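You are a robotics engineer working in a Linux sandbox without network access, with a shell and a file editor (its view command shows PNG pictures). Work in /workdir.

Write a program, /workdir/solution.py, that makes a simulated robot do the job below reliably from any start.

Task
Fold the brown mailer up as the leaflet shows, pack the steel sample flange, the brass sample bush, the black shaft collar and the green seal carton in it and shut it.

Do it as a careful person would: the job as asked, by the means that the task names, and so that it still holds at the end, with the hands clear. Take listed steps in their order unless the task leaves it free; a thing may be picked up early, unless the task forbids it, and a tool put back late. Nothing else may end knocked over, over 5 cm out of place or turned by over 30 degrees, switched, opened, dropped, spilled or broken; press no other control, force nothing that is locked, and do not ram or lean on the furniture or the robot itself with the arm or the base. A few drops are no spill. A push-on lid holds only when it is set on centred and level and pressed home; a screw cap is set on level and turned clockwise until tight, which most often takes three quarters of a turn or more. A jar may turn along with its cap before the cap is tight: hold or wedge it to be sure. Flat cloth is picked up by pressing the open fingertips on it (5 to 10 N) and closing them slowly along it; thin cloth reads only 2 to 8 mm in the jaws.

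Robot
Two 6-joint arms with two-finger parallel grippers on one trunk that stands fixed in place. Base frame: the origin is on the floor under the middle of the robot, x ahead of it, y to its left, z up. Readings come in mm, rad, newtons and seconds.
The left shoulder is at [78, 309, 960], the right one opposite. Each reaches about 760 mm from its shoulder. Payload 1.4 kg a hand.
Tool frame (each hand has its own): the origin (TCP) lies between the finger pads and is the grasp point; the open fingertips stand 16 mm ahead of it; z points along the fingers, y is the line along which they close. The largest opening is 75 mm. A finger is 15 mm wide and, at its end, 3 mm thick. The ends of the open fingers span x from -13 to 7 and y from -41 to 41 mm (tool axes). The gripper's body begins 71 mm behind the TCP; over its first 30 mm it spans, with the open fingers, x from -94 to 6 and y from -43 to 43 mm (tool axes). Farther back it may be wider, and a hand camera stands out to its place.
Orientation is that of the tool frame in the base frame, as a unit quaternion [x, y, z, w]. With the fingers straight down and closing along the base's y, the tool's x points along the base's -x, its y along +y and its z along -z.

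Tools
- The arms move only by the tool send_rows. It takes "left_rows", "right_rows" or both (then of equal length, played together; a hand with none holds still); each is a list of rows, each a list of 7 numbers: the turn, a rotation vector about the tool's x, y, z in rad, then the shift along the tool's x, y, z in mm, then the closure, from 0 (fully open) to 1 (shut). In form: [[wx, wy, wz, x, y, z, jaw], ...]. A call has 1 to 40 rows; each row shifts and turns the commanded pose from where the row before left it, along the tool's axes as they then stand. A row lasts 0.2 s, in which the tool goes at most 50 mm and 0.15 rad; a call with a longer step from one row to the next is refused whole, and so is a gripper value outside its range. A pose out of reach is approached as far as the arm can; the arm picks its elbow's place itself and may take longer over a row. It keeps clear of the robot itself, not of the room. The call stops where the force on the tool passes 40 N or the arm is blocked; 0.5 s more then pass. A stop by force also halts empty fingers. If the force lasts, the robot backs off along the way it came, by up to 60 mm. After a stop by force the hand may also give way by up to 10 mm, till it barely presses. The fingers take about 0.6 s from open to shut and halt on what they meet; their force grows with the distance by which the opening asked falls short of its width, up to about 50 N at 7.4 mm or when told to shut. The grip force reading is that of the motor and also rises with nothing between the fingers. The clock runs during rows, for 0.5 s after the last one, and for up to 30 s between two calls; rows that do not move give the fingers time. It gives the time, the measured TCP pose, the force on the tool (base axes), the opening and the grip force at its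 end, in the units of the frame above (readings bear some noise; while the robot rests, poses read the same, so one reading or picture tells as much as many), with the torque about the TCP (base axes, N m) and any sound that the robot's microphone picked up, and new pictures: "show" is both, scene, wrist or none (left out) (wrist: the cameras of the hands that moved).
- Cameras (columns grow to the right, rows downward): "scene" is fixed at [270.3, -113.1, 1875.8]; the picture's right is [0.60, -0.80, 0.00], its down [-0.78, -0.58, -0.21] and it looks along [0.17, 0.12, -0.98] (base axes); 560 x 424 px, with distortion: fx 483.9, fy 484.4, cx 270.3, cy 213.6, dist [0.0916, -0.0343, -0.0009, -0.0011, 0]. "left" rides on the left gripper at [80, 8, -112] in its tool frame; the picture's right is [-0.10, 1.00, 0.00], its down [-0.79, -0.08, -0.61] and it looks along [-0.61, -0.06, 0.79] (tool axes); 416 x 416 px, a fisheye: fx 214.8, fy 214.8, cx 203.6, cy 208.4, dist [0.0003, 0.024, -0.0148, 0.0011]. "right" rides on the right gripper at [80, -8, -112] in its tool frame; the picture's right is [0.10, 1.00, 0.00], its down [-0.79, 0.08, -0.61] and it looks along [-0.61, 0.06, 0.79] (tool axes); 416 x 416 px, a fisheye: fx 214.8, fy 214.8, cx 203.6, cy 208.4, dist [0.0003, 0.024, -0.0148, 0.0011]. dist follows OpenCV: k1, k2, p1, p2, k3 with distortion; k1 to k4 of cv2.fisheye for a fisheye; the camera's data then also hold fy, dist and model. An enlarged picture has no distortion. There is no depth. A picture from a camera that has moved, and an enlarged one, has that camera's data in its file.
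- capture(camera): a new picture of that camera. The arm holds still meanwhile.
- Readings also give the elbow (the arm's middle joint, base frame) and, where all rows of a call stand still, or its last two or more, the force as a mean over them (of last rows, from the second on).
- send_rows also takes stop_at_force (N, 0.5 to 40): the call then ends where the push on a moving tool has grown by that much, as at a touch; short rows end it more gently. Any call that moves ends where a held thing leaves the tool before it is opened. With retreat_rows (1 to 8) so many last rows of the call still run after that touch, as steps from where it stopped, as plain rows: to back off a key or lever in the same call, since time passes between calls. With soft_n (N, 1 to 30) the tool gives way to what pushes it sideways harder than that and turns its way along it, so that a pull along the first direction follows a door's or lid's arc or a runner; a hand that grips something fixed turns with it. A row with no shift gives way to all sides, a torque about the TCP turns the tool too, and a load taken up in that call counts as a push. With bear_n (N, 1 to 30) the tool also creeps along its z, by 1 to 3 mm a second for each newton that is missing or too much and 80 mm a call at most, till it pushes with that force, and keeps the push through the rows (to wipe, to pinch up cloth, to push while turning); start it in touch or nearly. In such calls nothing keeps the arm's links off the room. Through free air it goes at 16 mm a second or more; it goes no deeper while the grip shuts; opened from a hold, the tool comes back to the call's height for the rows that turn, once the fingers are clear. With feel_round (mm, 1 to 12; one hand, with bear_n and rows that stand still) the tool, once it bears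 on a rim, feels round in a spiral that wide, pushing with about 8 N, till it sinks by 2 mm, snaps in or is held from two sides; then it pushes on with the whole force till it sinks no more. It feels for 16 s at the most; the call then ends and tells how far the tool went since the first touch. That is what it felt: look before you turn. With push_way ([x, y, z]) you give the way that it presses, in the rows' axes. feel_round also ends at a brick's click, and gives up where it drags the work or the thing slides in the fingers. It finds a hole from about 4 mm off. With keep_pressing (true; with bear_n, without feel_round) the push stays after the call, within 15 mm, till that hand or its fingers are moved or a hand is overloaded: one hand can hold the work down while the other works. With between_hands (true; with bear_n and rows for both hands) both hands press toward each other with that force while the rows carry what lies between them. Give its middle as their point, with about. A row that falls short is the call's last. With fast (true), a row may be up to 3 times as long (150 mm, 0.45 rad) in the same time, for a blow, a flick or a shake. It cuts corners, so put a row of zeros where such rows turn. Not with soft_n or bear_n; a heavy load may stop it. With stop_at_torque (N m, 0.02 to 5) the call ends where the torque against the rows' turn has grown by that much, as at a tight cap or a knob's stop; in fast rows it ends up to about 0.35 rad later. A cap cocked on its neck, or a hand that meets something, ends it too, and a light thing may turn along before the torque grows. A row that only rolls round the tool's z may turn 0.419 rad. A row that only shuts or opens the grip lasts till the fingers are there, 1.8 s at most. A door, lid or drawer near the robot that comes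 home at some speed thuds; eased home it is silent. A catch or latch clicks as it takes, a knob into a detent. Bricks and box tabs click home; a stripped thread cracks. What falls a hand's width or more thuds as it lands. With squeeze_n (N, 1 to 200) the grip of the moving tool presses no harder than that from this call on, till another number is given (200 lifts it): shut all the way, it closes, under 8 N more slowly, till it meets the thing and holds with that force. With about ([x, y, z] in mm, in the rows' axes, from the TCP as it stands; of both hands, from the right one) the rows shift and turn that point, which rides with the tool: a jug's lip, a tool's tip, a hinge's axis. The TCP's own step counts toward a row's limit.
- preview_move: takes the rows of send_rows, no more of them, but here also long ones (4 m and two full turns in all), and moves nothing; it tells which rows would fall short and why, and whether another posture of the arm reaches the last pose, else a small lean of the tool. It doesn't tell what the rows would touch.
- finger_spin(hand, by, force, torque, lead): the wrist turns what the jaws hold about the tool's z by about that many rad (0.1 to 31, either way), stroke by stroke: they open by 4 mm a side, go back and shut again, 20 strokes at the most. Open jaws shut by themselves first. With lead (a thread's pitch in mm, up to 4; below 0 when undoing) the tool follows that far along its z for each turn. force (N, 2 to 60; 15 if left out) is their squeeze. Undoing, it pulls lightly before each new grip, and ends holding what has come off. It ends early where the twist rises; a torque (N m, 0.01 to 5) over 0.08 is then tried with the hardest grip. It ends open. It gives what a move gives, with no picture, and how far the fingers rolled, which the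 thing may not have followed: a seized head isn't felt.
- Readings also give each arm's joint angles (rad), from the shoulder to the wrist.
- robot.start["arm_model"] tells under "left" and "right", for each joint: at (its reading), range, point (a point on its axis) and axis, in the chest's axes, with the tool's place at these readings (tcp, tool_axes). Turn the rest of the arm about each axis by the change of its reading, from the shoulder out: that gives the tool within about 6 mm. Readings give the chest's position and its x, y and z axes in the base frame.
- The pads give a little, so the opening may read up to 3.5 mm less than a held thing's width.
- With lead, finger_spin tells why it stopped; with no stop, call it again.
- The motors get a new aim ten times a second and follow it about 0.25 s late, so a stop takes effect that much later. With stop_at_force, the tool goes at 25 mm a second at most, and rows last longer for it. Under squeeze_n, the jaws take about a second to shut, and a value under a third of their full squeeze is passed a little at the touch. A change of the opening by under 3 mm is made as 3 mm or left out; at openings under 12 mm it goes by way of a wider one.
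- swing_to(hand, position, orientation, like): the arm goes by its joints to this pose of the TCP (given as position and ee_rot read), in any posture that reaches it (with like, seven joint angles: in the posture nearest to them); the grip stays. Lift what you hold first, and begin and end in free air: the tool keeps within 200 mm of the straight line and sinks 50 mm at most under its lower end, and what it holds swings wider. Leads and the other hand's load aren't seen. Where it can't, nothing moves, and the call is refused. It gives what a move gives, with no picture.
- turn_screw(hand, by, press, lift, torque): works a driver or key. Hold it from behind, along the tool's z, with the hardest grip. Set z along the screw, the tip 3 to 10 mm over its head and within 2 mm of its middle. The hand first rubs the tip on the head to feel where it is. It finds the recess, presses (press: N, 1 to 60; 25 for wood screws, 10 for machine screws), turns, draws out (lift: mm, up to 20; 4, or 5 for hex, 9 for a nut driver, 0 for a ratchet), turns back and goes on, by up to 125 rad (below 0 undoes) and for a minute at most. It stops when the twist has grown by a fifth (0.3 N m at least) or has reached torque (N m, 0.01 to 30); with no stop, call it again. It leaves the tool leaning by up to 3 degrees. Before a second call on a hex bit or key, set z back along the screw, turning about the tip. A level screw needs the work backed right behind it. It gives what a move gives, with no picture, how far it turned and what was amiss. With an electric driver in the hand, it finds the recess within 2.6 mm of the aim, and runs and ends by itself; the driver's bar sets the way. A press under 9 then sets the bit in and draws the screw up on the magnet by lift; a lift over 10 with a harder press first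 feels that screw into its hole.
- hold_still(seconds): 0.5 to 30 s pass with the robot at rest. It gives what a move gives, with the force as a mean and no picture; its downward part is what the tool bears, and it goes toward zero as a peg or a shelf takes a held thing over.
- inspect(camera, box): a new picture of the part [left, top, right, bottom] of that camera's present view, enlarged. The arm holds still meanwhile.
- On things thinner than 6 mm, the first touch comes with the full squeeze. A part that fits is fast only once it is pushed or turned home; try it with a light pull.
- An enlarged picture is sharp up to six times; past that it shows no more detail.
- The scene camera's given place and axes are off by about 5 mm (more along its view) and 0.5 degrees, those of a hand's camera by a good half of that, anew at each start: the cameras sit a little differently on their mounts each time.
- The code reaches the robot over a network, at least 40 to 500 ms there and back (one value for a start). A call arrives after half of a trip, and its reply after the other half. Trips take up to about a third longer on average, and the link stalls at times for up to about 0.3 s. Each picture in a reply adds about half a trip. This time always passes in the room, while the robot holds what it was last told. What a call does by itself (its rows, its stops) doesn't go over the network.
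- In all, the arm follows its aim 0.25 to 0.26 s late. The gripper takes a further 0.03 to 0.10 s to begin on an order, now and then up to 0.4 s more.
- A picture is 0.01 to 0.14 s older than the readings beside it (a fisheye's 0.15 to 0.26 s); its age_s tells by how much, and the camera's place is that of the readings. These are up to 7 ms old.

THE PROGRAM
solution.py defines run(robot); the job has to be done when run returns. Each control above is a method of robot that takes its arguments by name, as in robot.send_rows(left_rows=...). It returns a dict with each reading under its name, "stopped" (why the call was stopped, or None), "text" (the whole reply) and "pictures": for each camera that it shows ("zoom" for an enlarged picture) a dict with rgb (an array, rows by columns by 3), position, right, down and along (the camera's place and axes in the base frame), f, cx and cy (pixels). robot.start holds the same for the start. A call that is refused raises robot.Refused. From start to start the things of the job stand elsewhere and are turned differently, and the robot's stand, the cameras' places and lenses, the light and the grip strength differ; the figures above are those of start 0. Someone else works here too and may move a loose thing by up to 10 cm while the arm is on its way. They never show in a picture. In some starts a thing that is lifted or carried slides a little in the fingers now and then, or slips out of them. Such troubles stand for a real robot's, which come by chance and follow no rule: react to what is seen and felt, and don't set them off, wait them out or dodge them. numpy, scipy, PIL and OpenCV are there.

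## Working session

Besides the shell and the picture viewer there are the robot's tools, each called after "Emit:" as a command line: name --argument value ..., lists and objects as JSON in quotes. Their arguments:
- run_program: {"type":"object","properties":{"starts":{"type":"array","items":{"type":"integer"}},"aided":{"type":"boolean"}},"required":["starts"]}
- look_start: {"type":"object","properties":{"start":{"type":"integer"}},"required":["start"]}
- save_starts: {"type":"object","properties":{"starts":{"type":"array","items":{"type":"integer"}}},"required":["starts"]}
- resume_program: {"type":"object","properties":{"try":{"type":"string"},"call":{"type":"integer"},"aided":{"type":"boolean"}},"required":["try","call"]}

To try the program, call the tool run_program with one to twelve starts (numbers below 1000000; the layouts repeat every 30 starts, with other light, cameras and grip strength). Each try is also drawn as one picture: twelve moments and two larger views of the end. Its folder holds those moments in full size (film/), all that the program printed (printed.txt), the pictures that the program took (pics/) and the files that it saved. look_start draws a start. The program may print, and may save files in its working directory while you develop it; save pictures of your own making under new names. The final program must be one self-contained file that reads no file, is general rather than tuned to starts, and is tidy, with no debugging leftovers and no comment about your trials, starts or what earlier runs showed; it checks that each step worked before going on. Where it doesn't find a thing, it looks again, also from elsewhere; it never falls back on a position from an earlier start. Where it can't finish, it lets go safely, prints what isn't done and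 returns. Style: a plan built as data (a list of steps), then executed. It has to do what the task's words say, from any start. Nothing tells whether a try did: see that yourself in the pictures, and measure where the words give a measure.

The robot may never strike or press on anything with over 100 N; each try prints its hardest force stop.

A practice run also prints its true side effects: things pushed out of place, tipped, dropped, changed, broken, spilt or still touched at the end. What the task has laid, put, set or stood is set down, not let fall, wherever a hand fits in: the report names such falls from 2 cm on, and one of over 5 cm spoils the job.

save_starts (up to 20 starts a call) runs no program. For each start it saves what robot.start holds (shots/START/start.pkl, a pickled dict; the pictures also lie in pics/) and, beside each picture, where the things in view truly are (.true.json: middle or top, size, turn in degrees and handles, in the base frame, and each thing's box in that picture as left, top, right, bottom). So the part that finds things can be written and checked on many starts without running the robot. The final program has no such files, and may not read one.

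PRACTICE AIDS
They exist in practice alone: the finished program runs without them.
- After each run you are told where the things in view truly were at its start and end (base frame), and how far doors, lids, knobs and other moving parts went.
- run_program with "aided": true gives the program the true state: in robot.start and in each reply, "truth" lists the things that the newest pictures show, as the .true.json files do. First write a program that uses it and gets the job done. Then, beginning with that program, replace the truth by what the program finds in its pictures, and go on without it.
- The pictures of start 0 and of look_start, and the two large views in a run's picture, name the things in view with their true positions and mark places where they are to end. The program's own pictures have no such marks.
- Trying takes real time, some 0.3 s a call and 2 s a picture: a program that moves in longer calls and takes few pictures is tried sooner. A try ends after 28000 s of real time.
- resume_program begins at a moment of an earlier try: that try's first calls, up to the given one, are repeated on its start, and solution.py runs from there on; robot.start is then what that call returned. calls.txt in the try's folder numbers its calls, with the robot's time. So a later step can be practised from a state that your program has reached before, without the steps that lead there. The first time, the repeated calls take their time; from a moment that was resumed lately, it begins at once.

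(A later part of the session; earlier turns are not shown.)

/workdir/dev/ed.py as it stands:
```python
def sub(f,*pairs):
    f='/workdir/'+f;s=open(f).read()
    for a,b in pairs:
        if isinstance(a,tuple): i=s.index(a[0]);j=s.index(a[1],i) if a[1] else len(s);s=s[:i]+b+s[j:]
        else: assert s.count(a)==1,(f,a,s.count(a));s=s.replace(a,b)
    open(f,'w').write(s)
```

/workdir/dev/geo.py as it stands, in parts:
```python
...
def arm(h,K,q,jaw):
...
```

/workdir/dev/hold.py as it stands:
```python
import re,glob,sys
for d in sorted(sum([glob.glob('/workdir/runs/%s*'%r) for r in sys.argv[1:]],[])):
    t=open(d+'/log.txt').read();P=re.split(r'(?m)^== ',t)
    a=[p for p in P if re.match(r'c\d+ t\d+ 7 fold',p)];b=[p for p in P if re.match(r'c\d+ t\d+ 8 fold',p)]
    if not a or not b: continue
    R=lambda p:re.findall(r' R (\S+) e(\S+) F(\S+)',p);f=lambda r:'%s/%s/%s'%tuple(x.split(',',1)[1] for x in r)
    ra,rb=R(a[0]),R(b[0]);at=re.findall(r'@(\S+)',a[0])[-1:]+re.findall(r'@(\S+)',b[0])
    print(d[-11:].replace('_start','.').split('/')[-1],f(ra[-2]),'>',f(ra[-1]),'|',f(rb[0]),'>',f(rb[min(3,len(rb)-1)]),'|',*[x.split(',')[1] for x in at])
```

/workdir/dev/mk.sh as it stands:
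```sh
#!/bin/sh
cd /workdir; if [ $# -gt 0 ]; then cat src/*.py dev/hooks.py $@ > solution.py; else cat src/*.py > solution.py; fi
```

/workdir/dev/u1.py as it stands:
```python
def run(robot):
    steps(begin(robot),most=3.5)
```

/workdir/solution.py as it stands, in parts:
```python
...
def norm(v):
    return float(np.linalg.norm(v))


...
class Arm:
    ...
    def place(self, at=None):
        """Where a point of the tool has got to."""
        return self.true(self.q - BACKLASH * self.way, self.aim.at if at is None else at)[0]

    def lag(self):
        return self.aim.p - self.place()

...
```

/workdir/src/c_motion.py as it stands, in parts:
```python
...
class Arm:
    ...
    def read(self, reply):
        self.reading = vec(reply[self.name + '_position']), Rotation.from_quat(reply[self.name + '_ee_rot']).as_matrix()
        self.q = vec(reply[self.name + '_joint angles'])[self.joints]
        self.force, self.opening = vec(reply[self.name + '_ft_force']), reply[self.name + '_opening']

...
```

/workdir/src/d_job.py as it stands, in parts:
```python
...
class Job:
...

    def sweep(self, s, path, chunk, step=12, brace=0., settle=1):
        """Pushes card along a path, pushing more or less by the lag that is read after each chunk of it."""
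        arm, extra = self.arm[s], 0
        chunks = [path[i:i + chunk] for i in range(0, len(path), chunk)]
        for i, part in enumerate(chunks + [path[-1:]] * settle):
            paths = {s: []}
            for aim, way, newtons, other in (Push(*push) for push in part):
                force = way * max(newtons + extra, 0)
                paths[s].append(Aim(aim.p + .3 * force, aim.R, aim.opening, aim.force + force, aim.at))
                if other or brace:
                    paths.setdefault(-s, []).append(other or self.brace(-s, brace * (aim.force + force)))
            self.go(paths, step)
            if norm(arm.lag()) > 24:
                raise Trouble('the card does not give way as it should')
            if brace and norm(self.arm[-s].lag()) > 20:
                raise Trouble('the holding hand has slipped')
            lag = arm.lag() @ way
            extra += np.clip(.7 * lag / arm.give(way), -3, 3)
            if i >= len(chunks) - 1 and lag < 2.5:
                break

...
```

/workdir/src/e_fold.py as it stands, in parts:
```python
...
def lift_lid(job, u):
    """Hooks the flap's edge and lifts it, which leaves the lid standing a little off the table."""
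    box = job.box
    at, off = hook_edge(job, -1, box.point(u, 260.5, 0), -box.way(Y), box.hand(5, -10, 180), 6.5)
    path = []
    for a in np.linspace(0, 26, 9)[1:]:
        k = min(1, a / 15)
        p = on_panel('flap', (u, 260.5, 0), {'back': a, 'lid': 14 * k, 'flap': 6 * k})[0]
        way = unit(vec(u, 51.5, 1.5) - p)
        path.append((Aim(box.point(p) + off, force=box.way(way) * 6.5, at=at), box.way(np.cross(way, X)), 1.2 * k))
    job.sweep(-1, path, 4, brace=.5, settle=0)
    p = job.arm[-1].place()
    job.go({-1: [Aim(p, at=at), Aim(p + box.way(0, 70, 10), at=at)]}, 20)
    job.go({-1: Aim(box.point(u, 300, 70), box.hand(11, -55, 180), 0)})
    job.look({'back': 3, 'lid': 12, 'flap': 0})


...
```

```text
start 74: the program ran to its end; ended at 1033 s after 612 calls; force stops 0; side effects: none; picture: runs/078_start74/film.png
truly, at the start (base frame, mm): brown mailer middle [414.0, -15.0, 721.0], turned -84.0 degrees; steel sample flange middle [363.0, 288.0, 729.0], turned -167.0 degrees; brown mailer inside top [418.0, -14.0, 723.0], turned -84.0 degrees; brass sample bush middle [500.0, 265.0, 730.0], turned 93.0 degrees; black shaft collar middle [505.0, -233.0, 729.0], turned 64.0 degrees; green seal carton middle [566.0, -346.0, 729.0], turned -19.0 degrees; brown mailer right front ear middle [347.0, -135.0, 721.0], turned to -0.0 degrees (shut 90.0, open 0.0); brown mailer right wall top middle [430.0, -169.0, 721.0], turned to -0.0 degrees (shut 90.0, open 0.0); brown mailer right inner wall middle [433.0, -200.0, 721.0], turned to -0.0 degrees (shut 90.0, open 0.0); brown mailer right outer wall middle [427.0, -137.0, 721.0], turned to -0.0 degrees (shut 90.0, open 0.0); brown mailer left front ear middle [324.0, 89.0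, 721.0], turned to -0.0 degrees (shut 90.0, open 0.0); brown mailer front wall middle [334.0, -23.0, 721.0], turned to 0.0 degrees (shut 90.0, open 0.0); brown mailer right back ear middle [504.0, -119.0, 721.0], turned to 0.0 degrees (shut 90.0, open 0.0); brown mailer left outer wall middle [402.0, 107.0, 721.0], turned to -0.0 degrees (shut 90.0, open 0.0); brown mailer left wall top middle [398.0, 139.0, 721.0], turned to -0.0 degrees (shut 90.0, open 0.0); brown mailer left inner wall middle [395.0, 170.0, 721.0], turned to -0.0 degrees (shut 90.0, open 0.0)
truly, at the end (base frame, mm): brown mailer left wall top middle [391.0, 97.0, 780.0], turned to 89.4 degrees (shut 90.0, open 0.0); brown mailer right wall top middle [389.0, -83.0, 779.0], turned to 91.5 degrees (shut 90.0, open 0.0); brown mailer left lid wing middle [392.0, 88.0, 756.0], turned to 93.8 degrees (shut 90.0, open 0.0); brown mailer right lid wing middle [390.0, -73.0, 756.0], turned to 93.8 degrees (shut 90.0, open 0.0); brown mailer left outer wall middle [391.0, 101.0, 751.0], turned to 89.5 degrees (shut 90.0, open 0.0); brown mailer left inner wall middle [391.0, 94.0, 751.0], turned to 89.8 degrees (shut 90.0, open 0.0); brown mailer right outer wall middle [389.0, -86.0, 751.0], turned to 89.5 degrees (shut 90.0, open 0.0); brown mailer right inner wall middle [389.0, -79.0, 751.0], turned to 87.8 degrees (shut 90.0, open 0.0); brown mailer lid middle [390.0, 7.0, 777.0], turned to 91.4 degrees (shut 90.0, open 0.0); brown mailer front wall middle [338.0, 8.0, 750.0], turned to 89.1 degrees (shut 90.0, open 0.0); brown mailer back wall middle [441.0, 7.0, 751.0], turned to 91.3 degrees (shut 90.0, open 0.0)
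truly, parts that move: brown mailer right front ear turns from 90 (shut) to 0 (open) degrees: -0 at the start, -21.6 to 160.4 on the way, 89.4 at the end; brown mailer right wall top turns from 90 (shut) to 0 (open) degrees: -0 at the start, -0 to 98.2 on the way, 91.5 at the end; brown mailer right inner wall turns from 90 (shut) to 0 (open) degrees: -0 at the start, -0 to 109.4 on the way, 87.8 at the end; brown mailer right outer wall turns from 90 (shut) to 0 (open) degrees: -0 at the start, -0 to 90.5 on the way, 89.5 at the end; brown mailer left front ear turns from 90 (shut) to 0 (open) degrees: -0 at the start, -21.6 to 160.6 on the way, 89.4 at the end; brown mailer front wall turns from 90 (shut) to 0 (open) degrees: 0 at the start, 0 to 145.8 on the way, 89.1 at the end; brown mailer right back ear turns from 90 (shut) to 0 (open) degrees: 0 at the start, -18.7 to 161.5 on the way, 89.4 at the end; brown mailer left outer wall turns from 90 (shut) to 0 (open) degrees: -0 at the start, -0 to 90.5 on the way, 89.5 at the end
The mailer is folded, packed and shut.

start 76: the program ran to its end; ended at 1079 s after 595 calls; force stops 0; side effects: none; picture: runs/078_start76/film.png
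truly, at the start (base frame, mm): brown mailer middle [411.0, 11.0, 721.0], turned 39.0 degrees; steel sample flange middle [471.0, 241.0, 729.0], turned 173.0 degrees; brown mailer inside top [408.0, 14.0, 723.0], turned 39.0 degrees; brass sample bush middle [397.0, 398.0, 730.0], turned 30.0 degrees; black shaft collar middle [400.0, -371.0, 729.0], turned -40.0 degrees; green seal carton middle [453.0, -226.0, 729.0], turned -53.0 degrees; brown mailer left inner wall middle [265.0, -105.0, 721.0], turned to -0.0 degrees (shut 90.0, open 0.0); brown mailer left wall top middle [290.0, -86.0, 721.0], turned to -0.0 degrees (shut 90.0, open 0.0); brown mailer left outer wall middle [315.0, -65.0, 721.0], turned to -0.0 degrees (shut 90.0, open 0.0); brown mailer left back ear middle [274.0, 3.0, 721.0], turned to 0.0 degrees (shut 90.0, open 0.0); brown mailer left lid wing middle [231.0, 72.0, 721.0], turned to 0.0 degrees (shut 90.0, open 0.0); brown mailer lid middle [311.0, 136.0, 721.0], turned to -0.0 degrees (shut 90.0, open 0.0); brown mailer tuck flap middle [264.0, 194.0, 721.0], turned to -0.0 degrees (shut 90.0, open 0.0); brown mailer left front ear middle [372.0, -121.0, 721.0], turned to -0.0 degrees (shut 90.0, open 0.0); brown mailer back wall middle [360.0, 74.0, 721.0], turned to -0.0 degrees (shut 90.0, open 0.0); brown mailer right lid wing middle [392.0, 200.0, 721.0], turned to 0.0 degrees (shut 90.0, open 0.0)
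truly, at the end (base frame, mm): brown mailer right wall top middle [385.0, -87.0, 779.0], turned to 91.9 degrees (shut 90.0, open 0.0); brown mailer left wall top middle [401.0, 93.0, 779.0], turned to 91.9 degrees (shut 90.0, open 0.0); brown mailer right lid wing middle [386.0, -77.0, 756.0], turned to 93.4 degrees (shut 90.0, open 0.0); brown mailer right outer wall middle [384.0, -90.0, 751.0], turned to 89.5 degrees (shut 90.0, open 0.0); brown mailer left lid wing middle [401.0, 83.0, 756.0], turned to 93.5 degrees (shut 90.0, open 0.0); brown mailer right inner wall middle [385.0, -83.0, 751.0], turned to 87.4 degrees (shut 90.0, open 0.0); brown mailer left outer wall middle [401.0, 96.0, 751.0], turned to 89.5 degrees (shut 90.0, open 0.0); brown mailer left inner wall middle [400.0, 89.0, 751.0], turned to 87.4 degrees (shut 90.0, open 0.0); brown mailer lid middle [393.0, 3.0, 777.0], turned to 91.4 degrees (shut 90.0, open 0.0); brown mailer front wall middle [341.0, 8.0, 750.0], turned to 89.1 degrees (shut 90.0, open 0.0); brown mailer back wall middle [443.0, -1.0, 751.0], turned to 91.3 degrees (shut 90.0, open 0.0)
truly, parts that move: brown mailer left inner wall turns from 90 (shut) to 0 (open) degrees: -0 at the start, -0 to 109.3 on the way, 87.4 at the end; brown mailer left wall top turns from 90 (shut) to 0 (open) degrees: -0 at the start, -0.1 to 98.6 on the way, 91.9 at the end; brown mailer left outer wall turns from 90 (shut) to 0 (open) degrees: -0 at the start, -0 to 90.6 on the way, 89.5 at the end; brown mailer left back ear turns from 90 (shut) to 0 (open) degrees: 0 at the start, -23.1 to 163.2 on the way, 89.5 at the end; brown mailer left lid wing turns from 90 (shut) to 0 (open) degrees: 0 at the start, -2.6 to 171.7 on the way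, 93.5 at the end; brown mailer lid turns from 90 (shut) to 0 (open) degrees: -0 at the start, -20.5 to 91.4 on the way, 91.4 at the end; brown mailer tuck flap turns from 90 (shut) to 0 (open) degrees: -0 at the start, -2.9 to 120.7 on the way, 88.2 at the end; brown mailer left front ear turns from 90 (shut) to 0 (open) degrees: -0 at the start, -41.8 to 162.1 on the way, 89.4 at the end
Could not pack the green seal carton: the green seal carton is not in the fingers.
The mailer is folded, packed and shut.

start 77: the program ran to its end; ended at 1089 s after 571 calls; force stops 0; side effects: none; picture: runs/078_start77/film.png
truly, at the start (base frame, mm): brown mailer middle [434.0, 11.0, 721.0], turned -19.0 degrees; steel sample flange middle [416.0, 380.0, 729.0], turned 102.0 degrees; brown mailer inside top [435.0, 14.0, 723.0], turned -19.0 degrees; brass sample bush middle [499.0, 440.0, 730.0], turned -176.0 degrees; black shaft collar middle [355.0, -165.0, 729.0], turned -148.0 degrees; green seal carton middle [691.0, -200.0, 729.0], turned 59.0 degrees; brown mailer left lid wing middle [387.0, 195.0, 721.0], turned to 0.0 degrees (shut 90.0, open 0.0); brown mailer left back ear middle [353.0, 121.0, 721.0], turned to 0.0 degrees (shut 90.0, open 0.0); brown mailer left inner wall middle [258.0, 70.0, 721.0], turned to -0.0 degrees (shut 90.0, open 0.0); brown mailer left wall top middle [287.0, 60.0, 721.0], turned to -0.0 degrees (shut 90.0, open 0.0); brown mailer lid middle [485.0, 162.0, 721.0], turned to -0.0 degrees (shut 90.0, open 0.0); brown mailer left outer wall middle [318.0, 50.0, 721.0], turned to -0.0 degrees (shut 90.0, open 0.0); brown mailer tuck flap middle [509.0, 233.0, 721.0], turned to -0.0 degrees (shut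 90.0, open 0.0); brown mailer left front ear middle [302.0, -29.0, 721.0], turned to -0.0 degrees (shut 90.0, open 0.0); brown mailer back wall middle [460.0, 87.0, 721.0], turned to -0.0 degrees (shut 90.0, open 0.0); brown mailer front wall middle [409.0, -65.0, 721.0], turned to 0.0 degrees (shut 90.0, open 0.0)
truly, at the end (base frame, mm): brown mailer right wall top middle [412.0, -94.0, 779.0], turned to 91.3 degrees (shut 90.0, open 0.0); brown mailer left wall top middle [414.0, 86.0, 779.0], turned to 91.7 degrees (shut 90.0, open 0.0); brown mailer right lid wing middle [413.0, -84.0, 756.0], turned to 95.2 degrees (shut 90.0, open 0.0); brown mailer left lid wing middle [415.0, 77.0, 756.0], turned to 93.4 degrees (shut 90.0, open 0.0); brown mailer right outer wall middle [412.0, -98.0, 751.0], turned to 89.5 degrees (shut 90.0, open 0.0); brown mailer right inner wall middle [412.0, -91.0, 751.0], turned to 88.0 degrees (shut 90.0, open 0.0); brown mailer left outer wall middle [414.0, 89.0, 751.0], turned to 89.5 degrees (shut 90.0, open 0.0); brown mailer left inner wall middle [414.0, 82.0, 751.0], turned to 87.6 degrees (shut 90.0, open 0.0); brown mailer lid middle [414.0, -4.0, 777.0], turned to 91.4 degrees (shut 90.0, open 0.0); brown mailer front wall middle [361.0, -4.0, 750.0], turned to 89.1 degrees (shut 90.0, open 0.0); brown mailer tuck flap middle [364.0, -4.0, 749.0], turned to 88.2 degrees (shut 90.0, open 0.0); brown mailer back wall middle [464.0, -5.0, 751.0], turned to 91.3 degrees (shut 90.0, open 0.0)
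truly, parts that move: brown mailer left lid wing turns from 90 (shut) to 0 (open) degrees: 0 at the start, -2.3 to 172 on the way, 93.4 at the end; brown mailer left back ear turns from 90 (shut) to 0 (open) degrees: 0 at the start, -17.3 to 160.1 on the way, 89.5 at the end; brown mailer left inner wall turns from 90 (shut) to 0 (open) degrees: -0 at the start, -0 to 109.4 on the way, 87.6 at the end; brown mailer left wall top turns from 90 (shut) to 0 (open) degrees: -0 at the start, -0 to 98.7 on the way, 91.7 at the end; brown mailer lid turns from 90 (shut) to 0 (open) degrees: -0 at the start, -17.6 to 91.4 on the way, 91.4 at the end; brown mailer left outer wall turns from 90 (shut) to 0 (open) degrees: -0 at the start, -0 to 90.5 on the way, 89.5 at the end; brown mailer tuck flap turns from 90 (shut) to 0 (open) degrees: -0 at the start, -2.1 to 117.7 on the way, 88.2 at the end; brown mailer left front ear turns from 90 (shut) to 0 (open) degrees: -0 at the start, -24.8 to 161.2 on the way, 89.5 at the end
The mailer is folded, packed and shut.
```

```bash
cd /workdir; awk '/7 fold the front/{f=1} /8 fold/{f=0} f' runs/078_start65/log.txt | cut -c1-130 | head -22; echo ----; grep -B9 -A14 TROUBLE runs/078_start66/log.txt | cut -c1-140
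```

```text
== c144 t294 7 fold the front wall up
c145 L 28,31,85 e3,-1,2 F-2,0,1
c146 L 27,31,15 e2,-1,1 F0,0,1
c147 L 23,34,-2 e-2,2,-5 F1,0,16
c148 R 27,-115,69 e2,1,-1 F-1,-1,-0
c149 R 24,-117,12 e-1,-1,-2 F0,0,0
c150 R 25,-116,0 e-0,-0,0 F-1,-0,5
c151 R 22,-105,0 e-3,1,-0 F-2,-11,3 L 23,31,-1 e-2,-1,-4 F1,4,17
   !! stopped in row 9 (left hand): the force on the tool passed its limit at 40 N (the readings are from after the 
c152 R 23,-100,28 e0,0,0 F-0,-1,0 L 26,29,6 e0,0,0 F-0,0,1 fw=6
TROUBLE Trouble('a move was stopped: stopped in row 9 (left hand): the force on the tool passed its limit at 40 N (the readings ar
== c152 t317 7 stand clear
c153 R 22,-100,27 e-1,-0,-1 F-0,-1,1
c154 R 16,-109,111 e0,2,-1 F-0,-0,-1
c155 L 27,21,11 e1,-9,6 F-1,0,2 op22 @399,-38,-3,0
c156 L 13,76,67 e-3,-1,-5 F2,-1,-2 op22
c157 R 16,-111,129 e-0,0,-1 F-1,-0,-1 L 14,77,124 e-3,-0,-6 F0,-0,-1 op22
   look c160 err 0,1,-0.1 fw 5(6)
== c160 t328 7 fold the front wall up
c161 L 25,33,83 e-0,1,0 F-2,1,1
c162 L 24,32,13 e-1,0,-1 F-2,1,3
c163 L 21,35,-3 e-4,3,-6 F1,-1,16
----
c149 L 10,200,88 e-0,0,-2 F-2,-1,-1
   look c151 err -1,1,0.1 fw 146(146) rfe 13(-20) lfe -21(-20)
== c151 t321 8 fold the back wall up
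c152 L 11,268,69 e1,0,-1 F-1,-0,0
c153 L 9,268,13 e-1,0,-1 F0,-0,2
c154 L 8,268,-2 e-2,0,-2 F0,1,5 lfe=-22 rfe=-22
c155 L 8,262,-2 e-1,4,0 F2,7,4 R 23,-10,25 e-3,8,-4 F0,-5,10 @394,-38,-5,0
c156 L 7,244,78 e-1,-0,-2 F-1,6,1 R 23,-10,24 e-2,8,-4 F0,-4,10 lfe=-25 bw=11 rfe=-25 lid=14 fl=5
c157 L 7,190,125 e-0,-28,-1 F1,0,1 R 22,-8,25 e-3,9,-4 F1,-3,9 bw=-0 lid=6 fl=0
TROUBLE Trouble('the card does not give way as it should')
== c157 t334 8 stand clear
c158 R 23,-2,35 e0,6,10 F-1,-2,5 op22 lfe=-20 rfe=-20 @394,-34,-6,0
c159 R 13,-65,87 e0,-2,2 F2,1,-1 op22 lfe=-11 fw=88 rfe=-11
c160 L 8,189,126 e1,-1,1 F-2,1,-0
c162 R 13,-65,133 e1,-2,3 F2,-1,-2 op22
   look c165 err -1,0,0.6 fw 90(88) rfe 11(-11) bw -0(-0) lid 6(6)
== c165 t346 7 fold the front wall up
c166 L 24,31,85 e-1,-1,2 F-1,1,1
c167 L 22,31,16 e-3,-1,2 F-2,0,1
c168 L 20,35,-1 e-5,3,-4 F-3,0,18
c169 R 25,-150,60 e-0,-0,0 F0,-0,0
c170 R 26,-129,13 e1,-1,1 F-1,-1,1
c171 R 24,-104,5 e-1,-1,1 F0,-1,1
c172 R 23,-57,51 e-2,10,10 F2,-1,-1 L 20,32,-1 e-5,-0,-4 F-1,2,18
```

```bash
cd /workdir && cat > dev/inside.py <<'E'
import re,glob,sys
for d in sorted(sum([glob.glob('/workdir/runs/%s*'%r) for r in sys.argv[1:]],[])):
    last={}
    for n,w in re.findall(r'\[(flange|bush|collar|carton) ([^\]]*)\]',open(d+'/log.txt').read()): last[n]=w
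    print(d.split('/')[-1],' | '.join('%s %s'%kv for kv in sorted(last.items())))
E
python3 dev/inside.py 078; python3 dev/hold.py 078 | cut -c1-110
```

```text
078_start61 bush in -23,29,13 tilt 1 | carton in 25,-15,13 tilt 1 | collar in 27,30,12 tilt 1 | flange in -39,-14,13 tilt 1
078_start62 bush in -24,32,13 | carton in 19,-17,13 tilt 1 | collar in 23,30,12 tilt 2 | flange in -38,-10,13 tilt 1
078_start63 bush in -19,33,13 tilt 2 | carton in 22,-17,13 tilt 2 | collar in 27,30,13 tilt 2 | flange in -38,-14,13 tilt 1
078_start65 bush in -22,29,13 tilt 1 | carton in 24,-18,13 | collar in 26,26,12 | flange in -37,-16,13 tilt 1
078_start66 bush in -20,33,13 tilt 1 | carton in 22,-16,12 | collar in 26,30,12 | flange in -38,-13,13 tilt 1
078_start68 bush in -21,33,13 tilt 1 | carton in 25,-16,12 | collar in 24,28,12 tilt 1 | flange in -39,-13,13 tilt 1
078_start69 bush in -22,33,13 tilt 1 | carton in 25,-17,13 tilt 1 | collar in 27,27,12 | flange in -37,-13,13 tilt 1
078_start72 bush in -21,33,13 tilt 1 | carton in 24,-19,12 | collar in 27,30,12 | flange in -41,-19,13 tilt 1
078_start73 bush in -19,33,13 tilt 1 | carton in 24,-17,13 tilt 1 | collar in 26,27,12 tilt 1 | flange in -37,-14,12
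078_start74 bush in -22,32,13 tilt 1 | carton in 22,-15,13 tilt 1 | collar in 28,29,12 tilt 1 | flange in -38,-14,12
078_start76 bush in -20,29,13 tilt 1 | carton in 21,-18,12 | collar in 28,30,12 | flange in -38,-13,13 tilt 1
078_start77 bush in -22,29,13 tilt 1 | carton in 24,-15,12 | collar in 25,29,12 tilt 2 | flange in -38,-16,12
078.61 -21,23/-2,-6/-7,9 > -19,21/2,-3/-2,13 | -18,20/4,-3/-5,11 > -18,19/4,-4/-3,12 | -39 -37 -15
078.62 -21,25/-2,-5/-7,8 > -19,21/2,-4/-3,11 | -16,21/7,-3/-4,10 > -20,21/7,-4/-2,11 | -44 -40 -20
078.63 -19,26/-1,-3/-7,9 > -19,22/1,-4/-5,13 | -11,23/9,-3/-4,11 > -17,22/8,-4/-1,12 | -46 -38 -28
078.65 -105,0/1,-0/-11,3 > -100,28/0,0/-1,0 | -9,24/10,-4/-4,10 > -16,23/10,-4/-1,10 | -28 -9
078.66 -17,29/2,-1/-5,9 > -15,25/2,-4/-3,12 | -10,25/8,-4/-5,10 > -8,25/9,-4/-3,9 | -38
078.68 -19,26/-1,-3/-7,9 > -19,23/1,-3/-4,12 | -13,23/7,-3/-5,10 > -17,22/7,-4/-1,12 | -46 -39 -26
078.69 -18,27/1,-3/-5,10 > -17,24/1,-3/-4,11 | -11,23/7,-4/-4,11 > -15,22/7,-4/-2,10 | -45 -41 -26
078.72 -16,28/3,-1/-6,9 > -14,24/2,-4/-4,11 | -9,24/7,-4/-3,10 > -12,24/7,-4/-2,8 | -39 -22
078.73 -21,26/-2,-3/-7,8 > -19,24/2,-2/-2,11 | -17,24/4,-3/-5,10 > -18,23/4,-4/-1,11 | -47 -45 -27
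078.74 -21,26/-3,-3/-7,8 > -20,23/1,-3/-2,11 | -16,23/5,-3/-4,10 > -17,23/6,-3/-1,10 | -45 -29
078.76 -19,26/-0,-4/-8,10 > -17,23/2,-3/-3,13 | -11,22/8,-4/-5,14 > -14,21/9,-5/-1,12 | -39 -37 -25
078.77 -21,25/-2,-4/-6,9 > -19,23/1,-3/-1,10 | -18,23/3,-2/-4,11 > -17,22/2,-3/-2,11 | -50 -35
```

```bash
cd /workdir && python3 - <<'E'
import sys;sys.path.insert(0,'dev')
from ed import sub
sub('src/d_job.py',("def sweep(self, s, path, chunk, step=12, brace=0., settle=1):","def sweep(self, s, path, chunk, step=12, brace=0., settle=1, most_lag=24):"),
("            if norm(arm.lag()) > 24:","            if norm(arm.lag()) > most_lag:"))
sub('src/e_fold.py',("    job.sweep(-1, path, 4, brace=.5, settle=0)\n    p = job.arm[-1].place()","    job.sweep(-1, path, 4, brace=.5, settle=0, most_lag=45)\n    p = job.arm[-1].place()"))
E
sh dev/mk.sh dev/u1.py; GAP=24 J=.3 timeout 400 python3 dev/dry2.py dev/u1.py 14 | tail -2; sh dev/mk.sh; rm -rf bak/src_079; cp -r src bak/src_079; cp solution.py bak/solution_079.py
wc solution.py; awk 'length>125{print FNR": "length}' solution.py; grep -nE 'truth|open\(|pickle|start[0-9]|debug|TODO|trial' solution.py; grep -n '#' solution.py | cut -c1-150; python3 -c "import solution"; md5sum solution.py
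```

```text
The mailer is folded, packed and shut.
== c3 t0 end
 1783 11566 85296 solution.py
14:# ---------------------------------------------------------------- geometry
96:# ---------------------------------------------------------------- the mailer
153:# ---------------------------------------------------------------- seeing
486:# ---------------------------------------------------------------- the arms
489:STIFFNESS = vec(80, 80, 80, 10, 10, 10)                                   # N m / rad
490:FRICTION = vec((4, 13, 8, 12, 9, 8), (-4, -17, -11, -10, -8, -8)) / 1000  # rad, going up and going down
492:# An arm's flaws: joint zeros (degrees), shift of its base, shift and turn of its camera on the mount.
753:# ---------------------------------------------------------------- what all steps share
756:# A waypoint of a push on card, and what the other hand does meanwhile.
842:# ---------------------------------------------------------------- getting ready
978:# ---------------------------------------------------------------- front and back wall
1109:# ---------------------------------------------------------------- holding the mailer
1165:# ---------------------------------------------------------------- ears and side walls
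1361:# ---------------------------------------------------------------- the samples
1363:# The hand that takes a sample, its place in the mailer, and the lean with which the hand fits between wall and lid.
1569:# ---------------------------------------------------------------- wings, flap and lid
1571:# Angles of lid and flap: first the flap is bent past square, then it goes in behind the front wall.
1718:# ---------------------------------------------------------------- the plan
1720:# After a failure the creases named are measured anew, and the plan is taken up so many steps back.
59faaa7b84d4694eca00a23ed2dcd14a  solution.py
```

Emit:
run_program --starts '[120,124,128,129,138,139,140,141,142,144,146,149]' --aided false

```text
start 120: the program ran to its end; ended at 1012 s after 593 calls; force stops 0; side effects: none; picture: runs/079_start120/film.png
truly, at the start (base frame, mm): brown mailer middle [533.0, -89.0, 721.0], turned 50.0 degrees; steel sample flange middle [601.0, 240.0, 729.0], turned -136.0 degrees; brown mailer inside top [529.0, -87.0, 723.0], turned 50.0 degrees; brass sample bush middle [542.0, 153.0, 730.0], turned -73.0 degrees; black shaft collar middle [563.0, -438.0, 729.0], turned 21.0 degrees; green seal carton middle [560.0, -297.0, 729.0], turned -30.0 degrees; brown mailer left inner wall middle [412.0, -231.0, 721.0], turned to -0.0 degrees (shut 90.0, open 0.0); brown mailer left wall top middle [432.0, -207.0, 721.0], turned to -0.0 degrees (shut 90.0, open 0.0)
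truly, at the end (base frame, mm): brown mailer right wall top middle [409.0, -97.0, 779.0], turned to 91.7 degrees (shut 90.0, open 0.0); brown mailer left wall top middle [418.0, 83.0, 779.0], turned to 91.8 degrees (shut 90.0, open 0.0); brown mailer right lid wing middle [411.0, -87.0, 756.0], turned to 93.8 degrees (shut 90.0, open 0.0); brown mailer right outer wall middle [409.0, -100.0, 751.0], turned to 89.5 degrees (shut 90.0, open 0.0); brown mailer left lid wing middle [419.0, 74.0, 756.0], turned to 94.1 degrees (shut 90.0, open 0.0); brown mailer right inner wall middle [409.0, -93.0, 751.0], turned to 87.6 degrees (shut 90.0, open 0.0); brown mailer left outer wall middle [418.0, 87.0, 751.0], turned to 89.5 degrees (shut 90.0, open 0.0); brown mailer left inner wall middle [418.0, 79.0, 751.0], turned to 87.5 degrees (shut 90.0, open 0.0); brown mailer lid middle [414.0, -7.0, 777.0], turned to 91.4 degrees (shut 90.0, open 0.0); brown mailer front wall middle [362.0, -4.0, 750.0], turned to 89.1 degrees (shut 90.0, open 0.0); brown mailer back wall middle [464.0, -9.0, 751.0], turned to 91.3 degrees (shut 90.0, open 0.0)
truly, parts that move: brown mailer left inner wall turns from 90 (shut) to 0 (open) degrees: -0 at the start, -0 to 109.8 on the way, 87.5 at the end; brown mailer left wall top turns from 90 (shut) to 0 (open) degrees: -0 at the start, -0 to 98.1 on the way, 91.8 at the end; brown mailer left front ear turns from 90 (shut) to 0 (open) degrees: -0 at the start, -30.7 to 160.9 on the way, 89.4 at the end; brown mailer left outer wall turns from 90 (shut) to 0 (open) degrees: -0 at the start, -0.1 to 90.6 on the way, 89.5 at the end; brown mailer left back ear turns from 90 (shut) to 0 (open) degrees: 0 at the start, -16.3 to 164 on the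 way, 89.5 at the end; brown mailer right lid wing turns from 90 (shut) to 0 (open) degrees: 0 at the start, -1.5 to 169 on the way, 93.8 at the end; brown mailer tuck flap turns from 90 (shut) to 0 (open) degrees: -0 at the start, -0.9 to 117.9 on the way, 88.2 at the end; brown mailer front wall turns from 90 (shut) to 0 (open) degrees: 0 at the start, 0 to 149.1 on the way, 89.1 at the end
The mailer is folded, packed and shut.

start 124: the program ran to its end; ended at 1263 s after 620 calls; force stops 0; side effects: none; picture: runs/079_start124/film.png
truly, at the start (base frame, mm): brown mailer middle [459.0, -147.0, 721.0], turned -102.0 degrees; steel sample flange middle [440.0, 139.0, 729.0], turned -24.0 degrees; brown mailer inside top [463.0, -148.0, 723.0], turned -102.0 degrees; brass sample bush middle [657.0, 74.0, 730.0], turned -63.0 degrees; black shaft collar middle [589.0, -423.0, 729.0], turned -118.0 degrees; green seal carton middle [576.0, -513.0, 729.0], turned -82.0 degrees; brown mailer right inner wall middle [421.0, -329.0, 721.0], turned to -0.0 degrees (shut 90.0, open 0.0); brown mailer right wall top middle [428.0, -298.0, 721.0], turned to -0.0 degrees (shut 90.0, open 0.0); brown mailer right front ear middle [359.0, -241.0, 721.0], turned to -0.0 degrees (shut 90.0, open 0.0); brown mailer right outer wall middle [434.0, -267.0, 721.0], turned to -0.0 degrees (shut 90.0, open 0.0)
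truly, at the end (base frame, mm): brown mailer right wall top middle [414.0, -90.0, 779.0], turned to 92.2 degrees (shut 90.0, open 0.0); brown mailer left wall top middle [413.0, 90.0, 779.0], turned to 92.0 degrees (shut 90.0, open 0.0); brown mailer right lid wing middle [415.0, -81.0, 756.0], turned to 92.1 degrees (shut 90.0, open 0.0); brown mailer right outer wall middle [414.0, -93.0, 751.0], turned to 89.5 degrees (shut 90.0, open 0.0); brown mailer left lid wing middle [414.0, 81.0, 756.0], turned to 92.7 degrees (shut 90.0, open 0.0); brown mailer right inner wall middle [414.0, -86.0, 751.0], turned to 87.1 degrees (shut 90.0, open 0.0); brown mailer left outer wall middle [413.0, 94.0, 751.0], turned to 89.5 degrees (shut 90.0, open 0.0); brown mailer left inner wall middle [413.0, 87.0, 751.0], turned to 87.3 degrees (shut 90.0, open 0.0); brown mailer lid middle [414.0, 0.0, 777.0], turned to 91.4 degrees (shut 90.0, open 0.0); brown mailer front wall middle [362.0, 0.0, 750.0], turned to 89.2 degrees (shut 90.0, open 0.0); brown mailer back wall middle [464.0, 0.0, 751.0], turned to 91.2 degrees (shut 90.0, open 0.0)
truly, parts that move: brown mailer right inner wall turns from 90 (shut) to 0 (open) degrees: -0 at the start, -0.1 to 109 on the way, 87.1 at the end; brown mailer right wall top turns from 90 (shut) to 0 (open) degrees: -0 at the start, -0 to 98.1 on the way, 92.2 at the end; brown mailer right front ear turns from 90 (shut) to 0 (open) degrees: -0 at the start, -27.8 to 161.9 on the way, 89.4 at the end; brown mailer right outer wall turns from 90 (shut) to 0 (open) degrees: -0 at the start, -0 to 90.6 on the way, 89.5 at the end; brown mailer right back ear turns from 90 (shut) to 0 (open) degrees: 0 at the start, -13.1 to 159.5 on the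 way, 89.4 at the end; brown mailer right lid wing turns from 90 (shut) to 0 (open) degrees: 0 at the start, -3 to 169.1 on the way, 92.1 at the end; brown mailer front wall turns from 90 (shut) to 0 (open) degrees: 0 at the start, 0 to 148.5 on the way, 89.2 at the end; brown mailer back wall turns from 90 (shut) to 0 (open) degrees: -0 at the start, -0.1 to 142.4 on the way, 91.2 at the end
Could not pack the brass sample bush: a move was stopped: stopped in row 5 (left hand): the held thing left the tool; the commanded pose is now the measured one.
The mailer is folded, packed and shut.

start 128: the program ran to its end; ended at 1020 s after 610 calls; force stops 0; side effects: none; picture: runs/079_start128/film.png
truly, at the start (base frame, mm): brown mailer middle [340.0, 5.0, 721.0], turned -111.0 degrees; steel sample flange middle [405.0, 369.0, 729.0], turned -105.0 degrees; brown mailer inside top [344.0, 4.0, 723.0], turned -111.0 degrees; brass sample bush middle [452.0, 275.0, 730.0], turned 50.0 degrees; black shaft collar middle [546.0, -225.0, 729.0], turned -11.0 degrees; green seal carton middle [413.0, -379.0, 729.0], turned 164.0 degrees; brown mailer right back ear middle [373.0, -128.0, 721.0], turned to 0.0 degrees (shut 90.0, open 0.0); brown mailer right wall top middle [284.0, -139.0, 721.0], turned to -0.0 degrees (shut 90.0, open 0.0); brown mailer right inner wall middle [273.0, -168.0, 721.0], turned to -0.0 degrees (shut 90.0, open 0.0); brown mailer right outer wall middle [296.0, -109.0, 721.0], turned to -0.0 degrees (shut 90.0, open 0.0); brown mailer right lid wing middle [452.0, -149.0, 721.0], turned to 0.0 degrees (shut 90.0, open 0.0); brown mailer back wall middle [416.0, -24.0, 721.0], turned to -0.0 degrees (shut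 90.0, open 0.0); brown mailer left front ear middle [308.0, 139.0, 721.0], turned to -0.0 degrees (shut 90.0, open 0.0); brown mailer right front ear middle [226.0, -71.0, 721.0], turned to -0.0 degrees (shut 90.0, open 0.0); brown mailer left outer wall middle [385.0, 119.0, 721.0], turned to -0.0 degrees (shut 90.0, open 0.0); brown mailer lid middle [489.0, -53.0, 721.0], turned to -0.0 degrees (shut 90.0, open 0.0)
truly, at the end (base frame, mm): brown mailer right wall top middle [407.0, -92.0, 779.0], turned to 91.2 degrees (shut 90.0, open 0.0); brown mailer left wall top middle [413.0, 88.0, 779.0], turned to 91.2 degrees (shut 90.0, open 0.0); brown mailer right lid wing middle [408.0, -82.0, 756.0], turned to 93.6 degrees (shut 90.0, open 0.0); brown mailer left lid wing middle [414.0, 79.0, 756.0], turned to 94.4 degrees (shut 90.0, open 0.0); brown mailer right outer wall middle [407.0, -95.0, 751.0], turned to 89.5 degrees (shut 90.0, open 0.0); brown mailer right inner wall middle [407.0, -88.0, 751.0], turned to 88.1 degrees (shut 90.0, open 0.0); brown mailer left outer wall middle [413.0, 92.0, 751.0], turned to 89.5 degrees (shut 90.0, open 0.0); brown mailer left inner wall middle [413.0, 85.0, 751.0], turned to 88.1 degrees (shut 90.0, open 0.0); brown mailer lid middle [410.0, -2.0, 777.0], turned to 91.4 degrees (shut 90.0, open 0.0); brown mailer front wall middle [358.0, 0.0, 750.0], turned to 89.1 degrees (shut 90.0, open 0.0); brown mailer back wall middle [461.0, -4.0, 751.0], turned to 91.3 degrees (shut 90.0, open 0.0)
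truly, parts that move: brown mailer right back ear turns from 90 (shut) to 0 (open) degrees: 0 at the start, -15 to 167.3 on the way, 89.4 at the end; brown mailer right wall top turns from 90 (shut) to 0 (open) degrees: -0 at the start, -0 to 94.5 on the way, 91.2 at the end; brown mailer right inner wall turns from 90 (shut) to 0 (open) degrees: -0 at the start, -0 to 110.1 on the way, 88.1 at the end; brown mailer right outer wall turns from 90 (shut) to 0 (open) degrees: -0 at the start, -0 to 90.6 on the way, 89.5 at the end; brown mailer right lid wing turns from 90 (shut) to 0 (open) degrees: 0 at the start, -2.8 to 169.5 on the way, 93.6 at the end; brown mailer back wall turns from 90 (shut) to 0 (open) degrees: -0 at the start, -0.1 to 143.3 on the way, 91.3 at the end; brown mailer left front ear turns from 90 (shut) to 0 (open) degrees: -0 at the start, -25.5 to 161.2 on the way, 89.4 at the end; brown mailer right front ear turns from 90 (shut) to 0 (open) degrees: -0 at the start, -25.5 to 161.4 on the way, 89.4 at the end
The mailer is folded, packed and shut.

start 129: the program ran to its end; ended at 1041 s after 594 calls; force stops 0; side effects: none; picture: runs/079_start129/film.png
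truly, at the start (base frame, mm): brown mailer middle [443.0, -66.0, 721.0], turned -100.0 degrees; steel sample flange middle [561.0, 138.0, 729.0], turned 101.0 degrees; brown mailer inside top [447.0, -66.0, 723.0], turned -100.0 degrees; brass sample bush middle [507.0, 231.0, 730.0], turned -64.0 degrees; black shaft collar middle [527.0, -385.0, 729.0], turned 174.0 degrees; green seal carton middle [428.0, -337.0, 729.0], turned 178.0 degrees; brown mailer right inner wall middle [412.0, -249.0, 721.0], turned to -0.0 degrees (shut 90.0, open 0.0); brown mailer right wall top middle [417.0, -218.0, 721.0], turned to -0.0 degrees (shut 90.0, open 0.0)
truly, at the end (base frame, mm): brown mailer right wall top middle [384.0, -93.0, 779.0], turned to 91.8 degrees (shut 90.0, open 0.0); brown mailer left wall top middle [384.0, 87.0, 779.0], turned to 91.8 degrees (shut 90.0, open 0.0); brown mailer right lid wing middle [385.0, -84.0, 756.0], turned to 93.4 degrees (shut 90.0, open 0.0); brown mailer right outer wall middle [384.0, -96.0, 751.0], turned to 89.5 degrees (shut 90.0, open 0.0); brown mailer left lid wing middle [385.0, 78.0, 756.0], turned to 92.3 degrees (shut 90.0, open 0.0); brown mailer right inner wall middle [384.0, -89.0, 751.0], turned to 87.5 degrees (shut 90.0, open 0.0); brown mailer left outer wall middle [384.0, 91.0, 751.0], turned to 89.5 degrees (shut 90.0, open 0.0); brown mailer left inner wall middle [384.0, 84.0, 751.0], turned to 87.5 degrees (shut 90.0, open 0.0); brown mailer lid middle [384.0, -3.0, 777.0], turned to 91.4 degrees (shut 90.0, open 0.0); brown mailer front wall middle [332.0, -3.0, 750.0], turned to 89.1 degrees (shut 90.0, open 0.0); brown mailer back wall middle [435.0, -3.0, 751.0], turned to 91.3 degrees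 (shut 90.0, open 0.0)
truly, parts that move: brown mailer right inner wall turns from 90 (shut) to 0 (open) degrees: -0 at the start, -0 to 111.3 on the way, 87.5 at the end; brown mailer right wall top turns from 90 (shut) to 0 (open) degrees: -0 at the start, -0 to 98.8 on the way, 91.8 at the end; brown mailer right outer wall turns from 90 (shut) to 0 (open) degrees: -0 at the start, -0 to 90.5 on the way, 89.5 at the end; brown mailer right back ear turns from 90 (shut) to 0 (open) degrees: 0 at the start, -19.2 to 157.1 on the way, 89.4 at the end; brown mailer right front ear turns from 90 (shut) to 0 (open) degrees: -0 at the start, -27.8 to 161.1 on the way, 89.4 at the end; brown mailer right lid wing turns from 90 (shut) to 0 (open) degrees: 0 at the start, 0 to 172 on the way, 93.4 at the end; brown mailer left inner wall turns from 90 (shut) to 0 (open) degrees: -0 at the start, -0 to 110.7 on the way, 87.5 at the end; brown mailer left wall top turns from 90 (shut) to 0 (open) degrees: -0 at the start, -0 to 99.1 on the way, 91.8 at the end
The mailer is folded, packed and shut.

start 138: the program ran to its end; ended at 1033 s after 612 calls; force stops 0; side effects: none; picture: runs/079_start138/film.png
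truly, at the start (base frame, mm): brown mailer middle [342.0, -94.0, 721.0], turned -82.0 degrees; steel sample flange middle [280.0, 221.0, 729.0], turned 166.0 degrees; brown mailer inside top [346.0, -93.0, 723.0], turned -82.0 degrees; brass sample bush middle [354.0, 233.0, 730.0], turned -38.0 degrees; black shaft collar middle [445.0, -372.0, 729.0], turned 124.0 degrees; green seal carton middle [354.0, -369.0, 729.0], turned 108.0 degrees; brown mailer left wall top middle [320.0, 60.0, 721.0], turned to -0.0 degrees (shut 90.0, open 0.0); brown mailer left inner wall middle [315.0, 91.0, 721.0], turned to -0.0 degrees (shut 90.0, open 0.0); brown mailer left outer wall middle [324.0, 28.0, 721.0], turned to -0.0 degrees (shut 90.0, open 0.0); brown mailer left back ear middle [404.0, 29.0, 721.0], turned to 0.0 degrees (shut 90.0, open 0.0); brown mailer left front ear middle [248.0, 6.0, 721.0], turned to -0.0 degrees (shut 90.0, open 0.0); brown mailer left lid wing middle [485.0, 32.0, 721.0], turned to 0.0 degrees (shut 90.0, open 0.0); brown mailer back wall middle [422.0, -82.0, 721.0], turned to -0.0 degrees (shut 90.0, open 0.0); brown mailer front wall middle [263.0, -105.0, 721.0], turned to 0.0 degrees (shut 90.0, open 0.0); brown mailer right front ear middle [280.0, -216.0, 721.0], turned to -0.0 degrees (shut 90.0, open 0.0); brown mailer lid middle [500.0, -70.0, 721.0], turned to -0.0 degrees (shut 90.0, open 0.0)
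truly, at the end (base frame, mm): brown mailer left wall top middle [420.0, 100.0, 779.0], turned to 91.7 degrees (shut 90.0, open 0.0); brown mailer right wall top middle [414.0, -81.0, 779.0], turned to 91.3 degrees (shut 90.0, open 0.0); brown mailer left lid wing middle [421.0, 91.0, 756.0], turned to 92.4 degrees (shut 90.0, open 0.0); brown mailer right lid wing middle [415.0, -71.0, 756.0], turned to 93.4 degrees (shut 90.0, open 0.0); brown mailer right outer wall middle [413.0, -84.0, 751.0], turned to 89.5 degrees (shut 90.0, open 0.0); brown mailer left outer wall middle [420.0, 103.0, 751.0], turned to 89.5 degrees (shut 90.0, open 0.0); brown mailer left inner wall middle [420.0, 96.0, 751.0], turned to 87.5 degrees (shut 90.0, open 0.0); brown mailer right inner wall middle [414.0, -77.0, 751.0], turned to 88.0 degrees (shut 90.0, open 0.0); brown mailer lid middle [417.0, 10.0, 777.0], turned to 91.5 degrees (shut 90.0, open 0.0); brown mailer front wall middle [365.0, 11.0, 750.0], turned to 89.3 degrees (shut 90.0, open 0.0); brown mailer back wall middle [468.0, 8.0, 751.0], turned to 91.1 degrees (shut 90.0, open 0.0); leaflet middle [763.0, 55.0, 853.0], turned -97.0 degrees
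truly, parts that move: brown mailer left wall top turns from 90 (shut) to 0 (open) degrees: -0 at the start, -0 to 98.2 on the way, 91.7 at the end; brown mailer left inner wall turns from 90 (shut) to 0 (open) degrees: -0 at the start, -0 to 108.6 on the way, 87.5 at the end; brown mailer left outer wall turns from 90 (shut) to 0 (open) degrees: -0 at the start, -0 to 90.5 on the way, 89.5 at the end; brown mailer left back ear turns from 90 (shut) to 0 (open) degrees: 0 at the start, -10.4 to 159.8 on the way, 89.5 at the end; brown mailer left front ear turns from 90 (shut) to 0 (open) degrees: -0 at the start, -27.5 to 161.4 on the way, 89.4 at the end; brown mailer left lid wing turns from 90 (shut) to 0 (open) degrees: 0 at the start, -2.6 to 171.8 on the way, 92.4 at the end; brown mailer back wall turns from 90 (shut) to 0 (open) degrees: -0 at the start, -0.1 to 141.1 on the way, 91.1 at the end; brown mailer front wall turns from 90 (shut) to 0 (open) degrees: 0 at the start, 0 to 147.8 on the way, 89.3 at the end
Could not clear the left of the table: a move was stopped: stopped in row 5 (left hand): the held thing left the tool; the commanded pose is now the measured one.
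The mailer is folded, packed and shut.

start 139: the program ran to its end; ended at 1153 s after 632 calls; force stops 1, the hardest at 40 N; side effects: none; picture: runs/079_start139/film.png
truly, at the start (base frame, mm): brown mailer middle [489.0, 8.0, 721.0], turned 47.0 degrees; steel sample flange middle [636.0, 334.0, 729.0], turned -141.0 degrees; brown mailer inside top [487.0, 11.0, 723.0], turned 47.0 degrees; brass sample bush middle [448.0, 278.0, 730.0], turned -3.0 degrees; black shaft collar middle [612.0, -355.0, 729.0], turned -134.0 degrees; green seal carton middle [504.0, -324.0, 729.0], turned 122.0 degrees; brown mailer lid middle [373.0, 117.0, 721.0], turned to -0.0 degrees (shut 90.0, open 0.0); brown mailer tuck flap middle [318.0, 169.0, 721.0], turned to -0.0 degrees (shut 90.0, open 0.0); brown mailer right lid wing middle [443.0, 193.0, 721.0], turned to 0.0 degrees (shut 90.0, open 0.0); brown mailer back wall middle [431.0, 63.0, 721.0], turned to -0.0 degrees (shut 90.0, open 0.0); brown mailer left lid wing middle [302.0, 42.0, 721.0], turned to 0.0 degrees (shut 90.0, open 0.0); brown mailer right back ear middle [509.0, 144.0, 721.0], turned to 0.0 degrees (shut 90.0, open 0.0); brown mailer left back ear middle [355.0, -20.0, 721.0], turned to 0.0 degrees (shut 90.0, open 0.0); brown mailer right outer wall middle [573.0, 98.0, 721.0], turned to -0.0 degrees (shut 90.0, open 0.0); brown mailer left outer wall middle [406.0, -81.0, 721.0], turned to -0.0 degrees (shut 90.0, open 0.0); brown mailer right wall top middle [595.0, 121.0, 721.0], turned to -0.0 degrees (shut 90.0, open 0.0)
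truly, at the end (base frame, mm): brown mailer right wall top middle [414.0, -95.0, 779.0], turned to 91.6 degrees (shut 90.0, open 0.0); brown mailer left wall top middle [419.0, 85.0, 779.0], turned to 91.7 degrees (shut 90.0, open 0.0); brown mailer right lid wing middle [416.0, -86.0, 756.0], turned to 93.9 degrees (shut 90.0, open 0.0); brown mailer right outer wall middle [414.0, -99.0, 751.0], turned to 89.5 degrees (shut 90.0, open 0.0); brown mailer right inner wall middle [415.0, -92.0, 751.0], turned to 87.7 degrees (shut 90.0, open 0.0); brown mailer left lid wing middle [420.0, 76.0, 756.0], turned to 92.4 degrees (shut 90.0, open 0.0); brown mailer left outer wall middle [419.0, 88.0, 751.0], turned to 89.5 degrees (shut 90.0, open 0.0); brown mailer left inner wall middle [419.0, 81.0, 751.0], turned to 87.6 degrees (shut 90.0, open 0.0); brown mailer lid middle [417.0, -5.0, 777.0], turned to 91.4 degrees (shut 90.0, open 0.0); brown mailer front wall middle [365.0, -4.0, 750.0], turned to 89.1 degrees (shut 90.0, open 0.0); brown mailer back wall middle [468.0, -7.0, 751.0], turned to 91.3 degrees (shut 90.0, open 0.0)
truly, parts that move: brown mailer lid turns from 90 (shut) to 0 (open) degrees: -0 at the start, -19.2 to 91.4 on the way, 91.4 at the end; brown mailer tuck flap turns from 90 (shut) to 0 (open) degrees: -0 at the start, -2.4 to 130.8 on the way, 88.2 at the end; brown mailer right lid wing turns from 90 (shut) to 0 (open) degrees: 0 at the start, 0 to 172 on the way, 93.9 at the end; brown mailer back wall turns from 90 (shut) to 0 (open) degrees: -0 at the start, -0.1 to 143.9 on the way, 91.3 at the end; brown mailer left lid wing turns from 90 (shut) to 0 (open) degrees: 0 at the start, -3 to 170.7 on the way, 92.4 at the end; brown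 mailer right back ear turns from 90 (shut) to 0 (open) degrees: 0 at the start, -17.2 to 157.9 on the way, 89.5 at the end; brown mailer left back ear turns from 90 (shut) to 0 (open) degrees: 0 at the start, -17.2 to 160.8 on the way, 89.4 at the end; brown mailer right outer wall turns from 90 (shut) to 0 (open) degrees: -0 at the start, -0 to 90.5 on the way, 89.5 at the end
Could not clear the right of the table: the black shaft collar is not in the fingers.
Could not clear the right of the table: a move was stopped: stopped in row 3 (right hand): the force on the tool passed its limit at 40 N (the readings are from after the stop); the commanded pose is now the measured one.
The mailer is folded, packed and shut.

start 140: the program ran to its end; ended at 1062 s after 623 calls; force stops 0; side effects: none; picture: runs/079_start140/film.png
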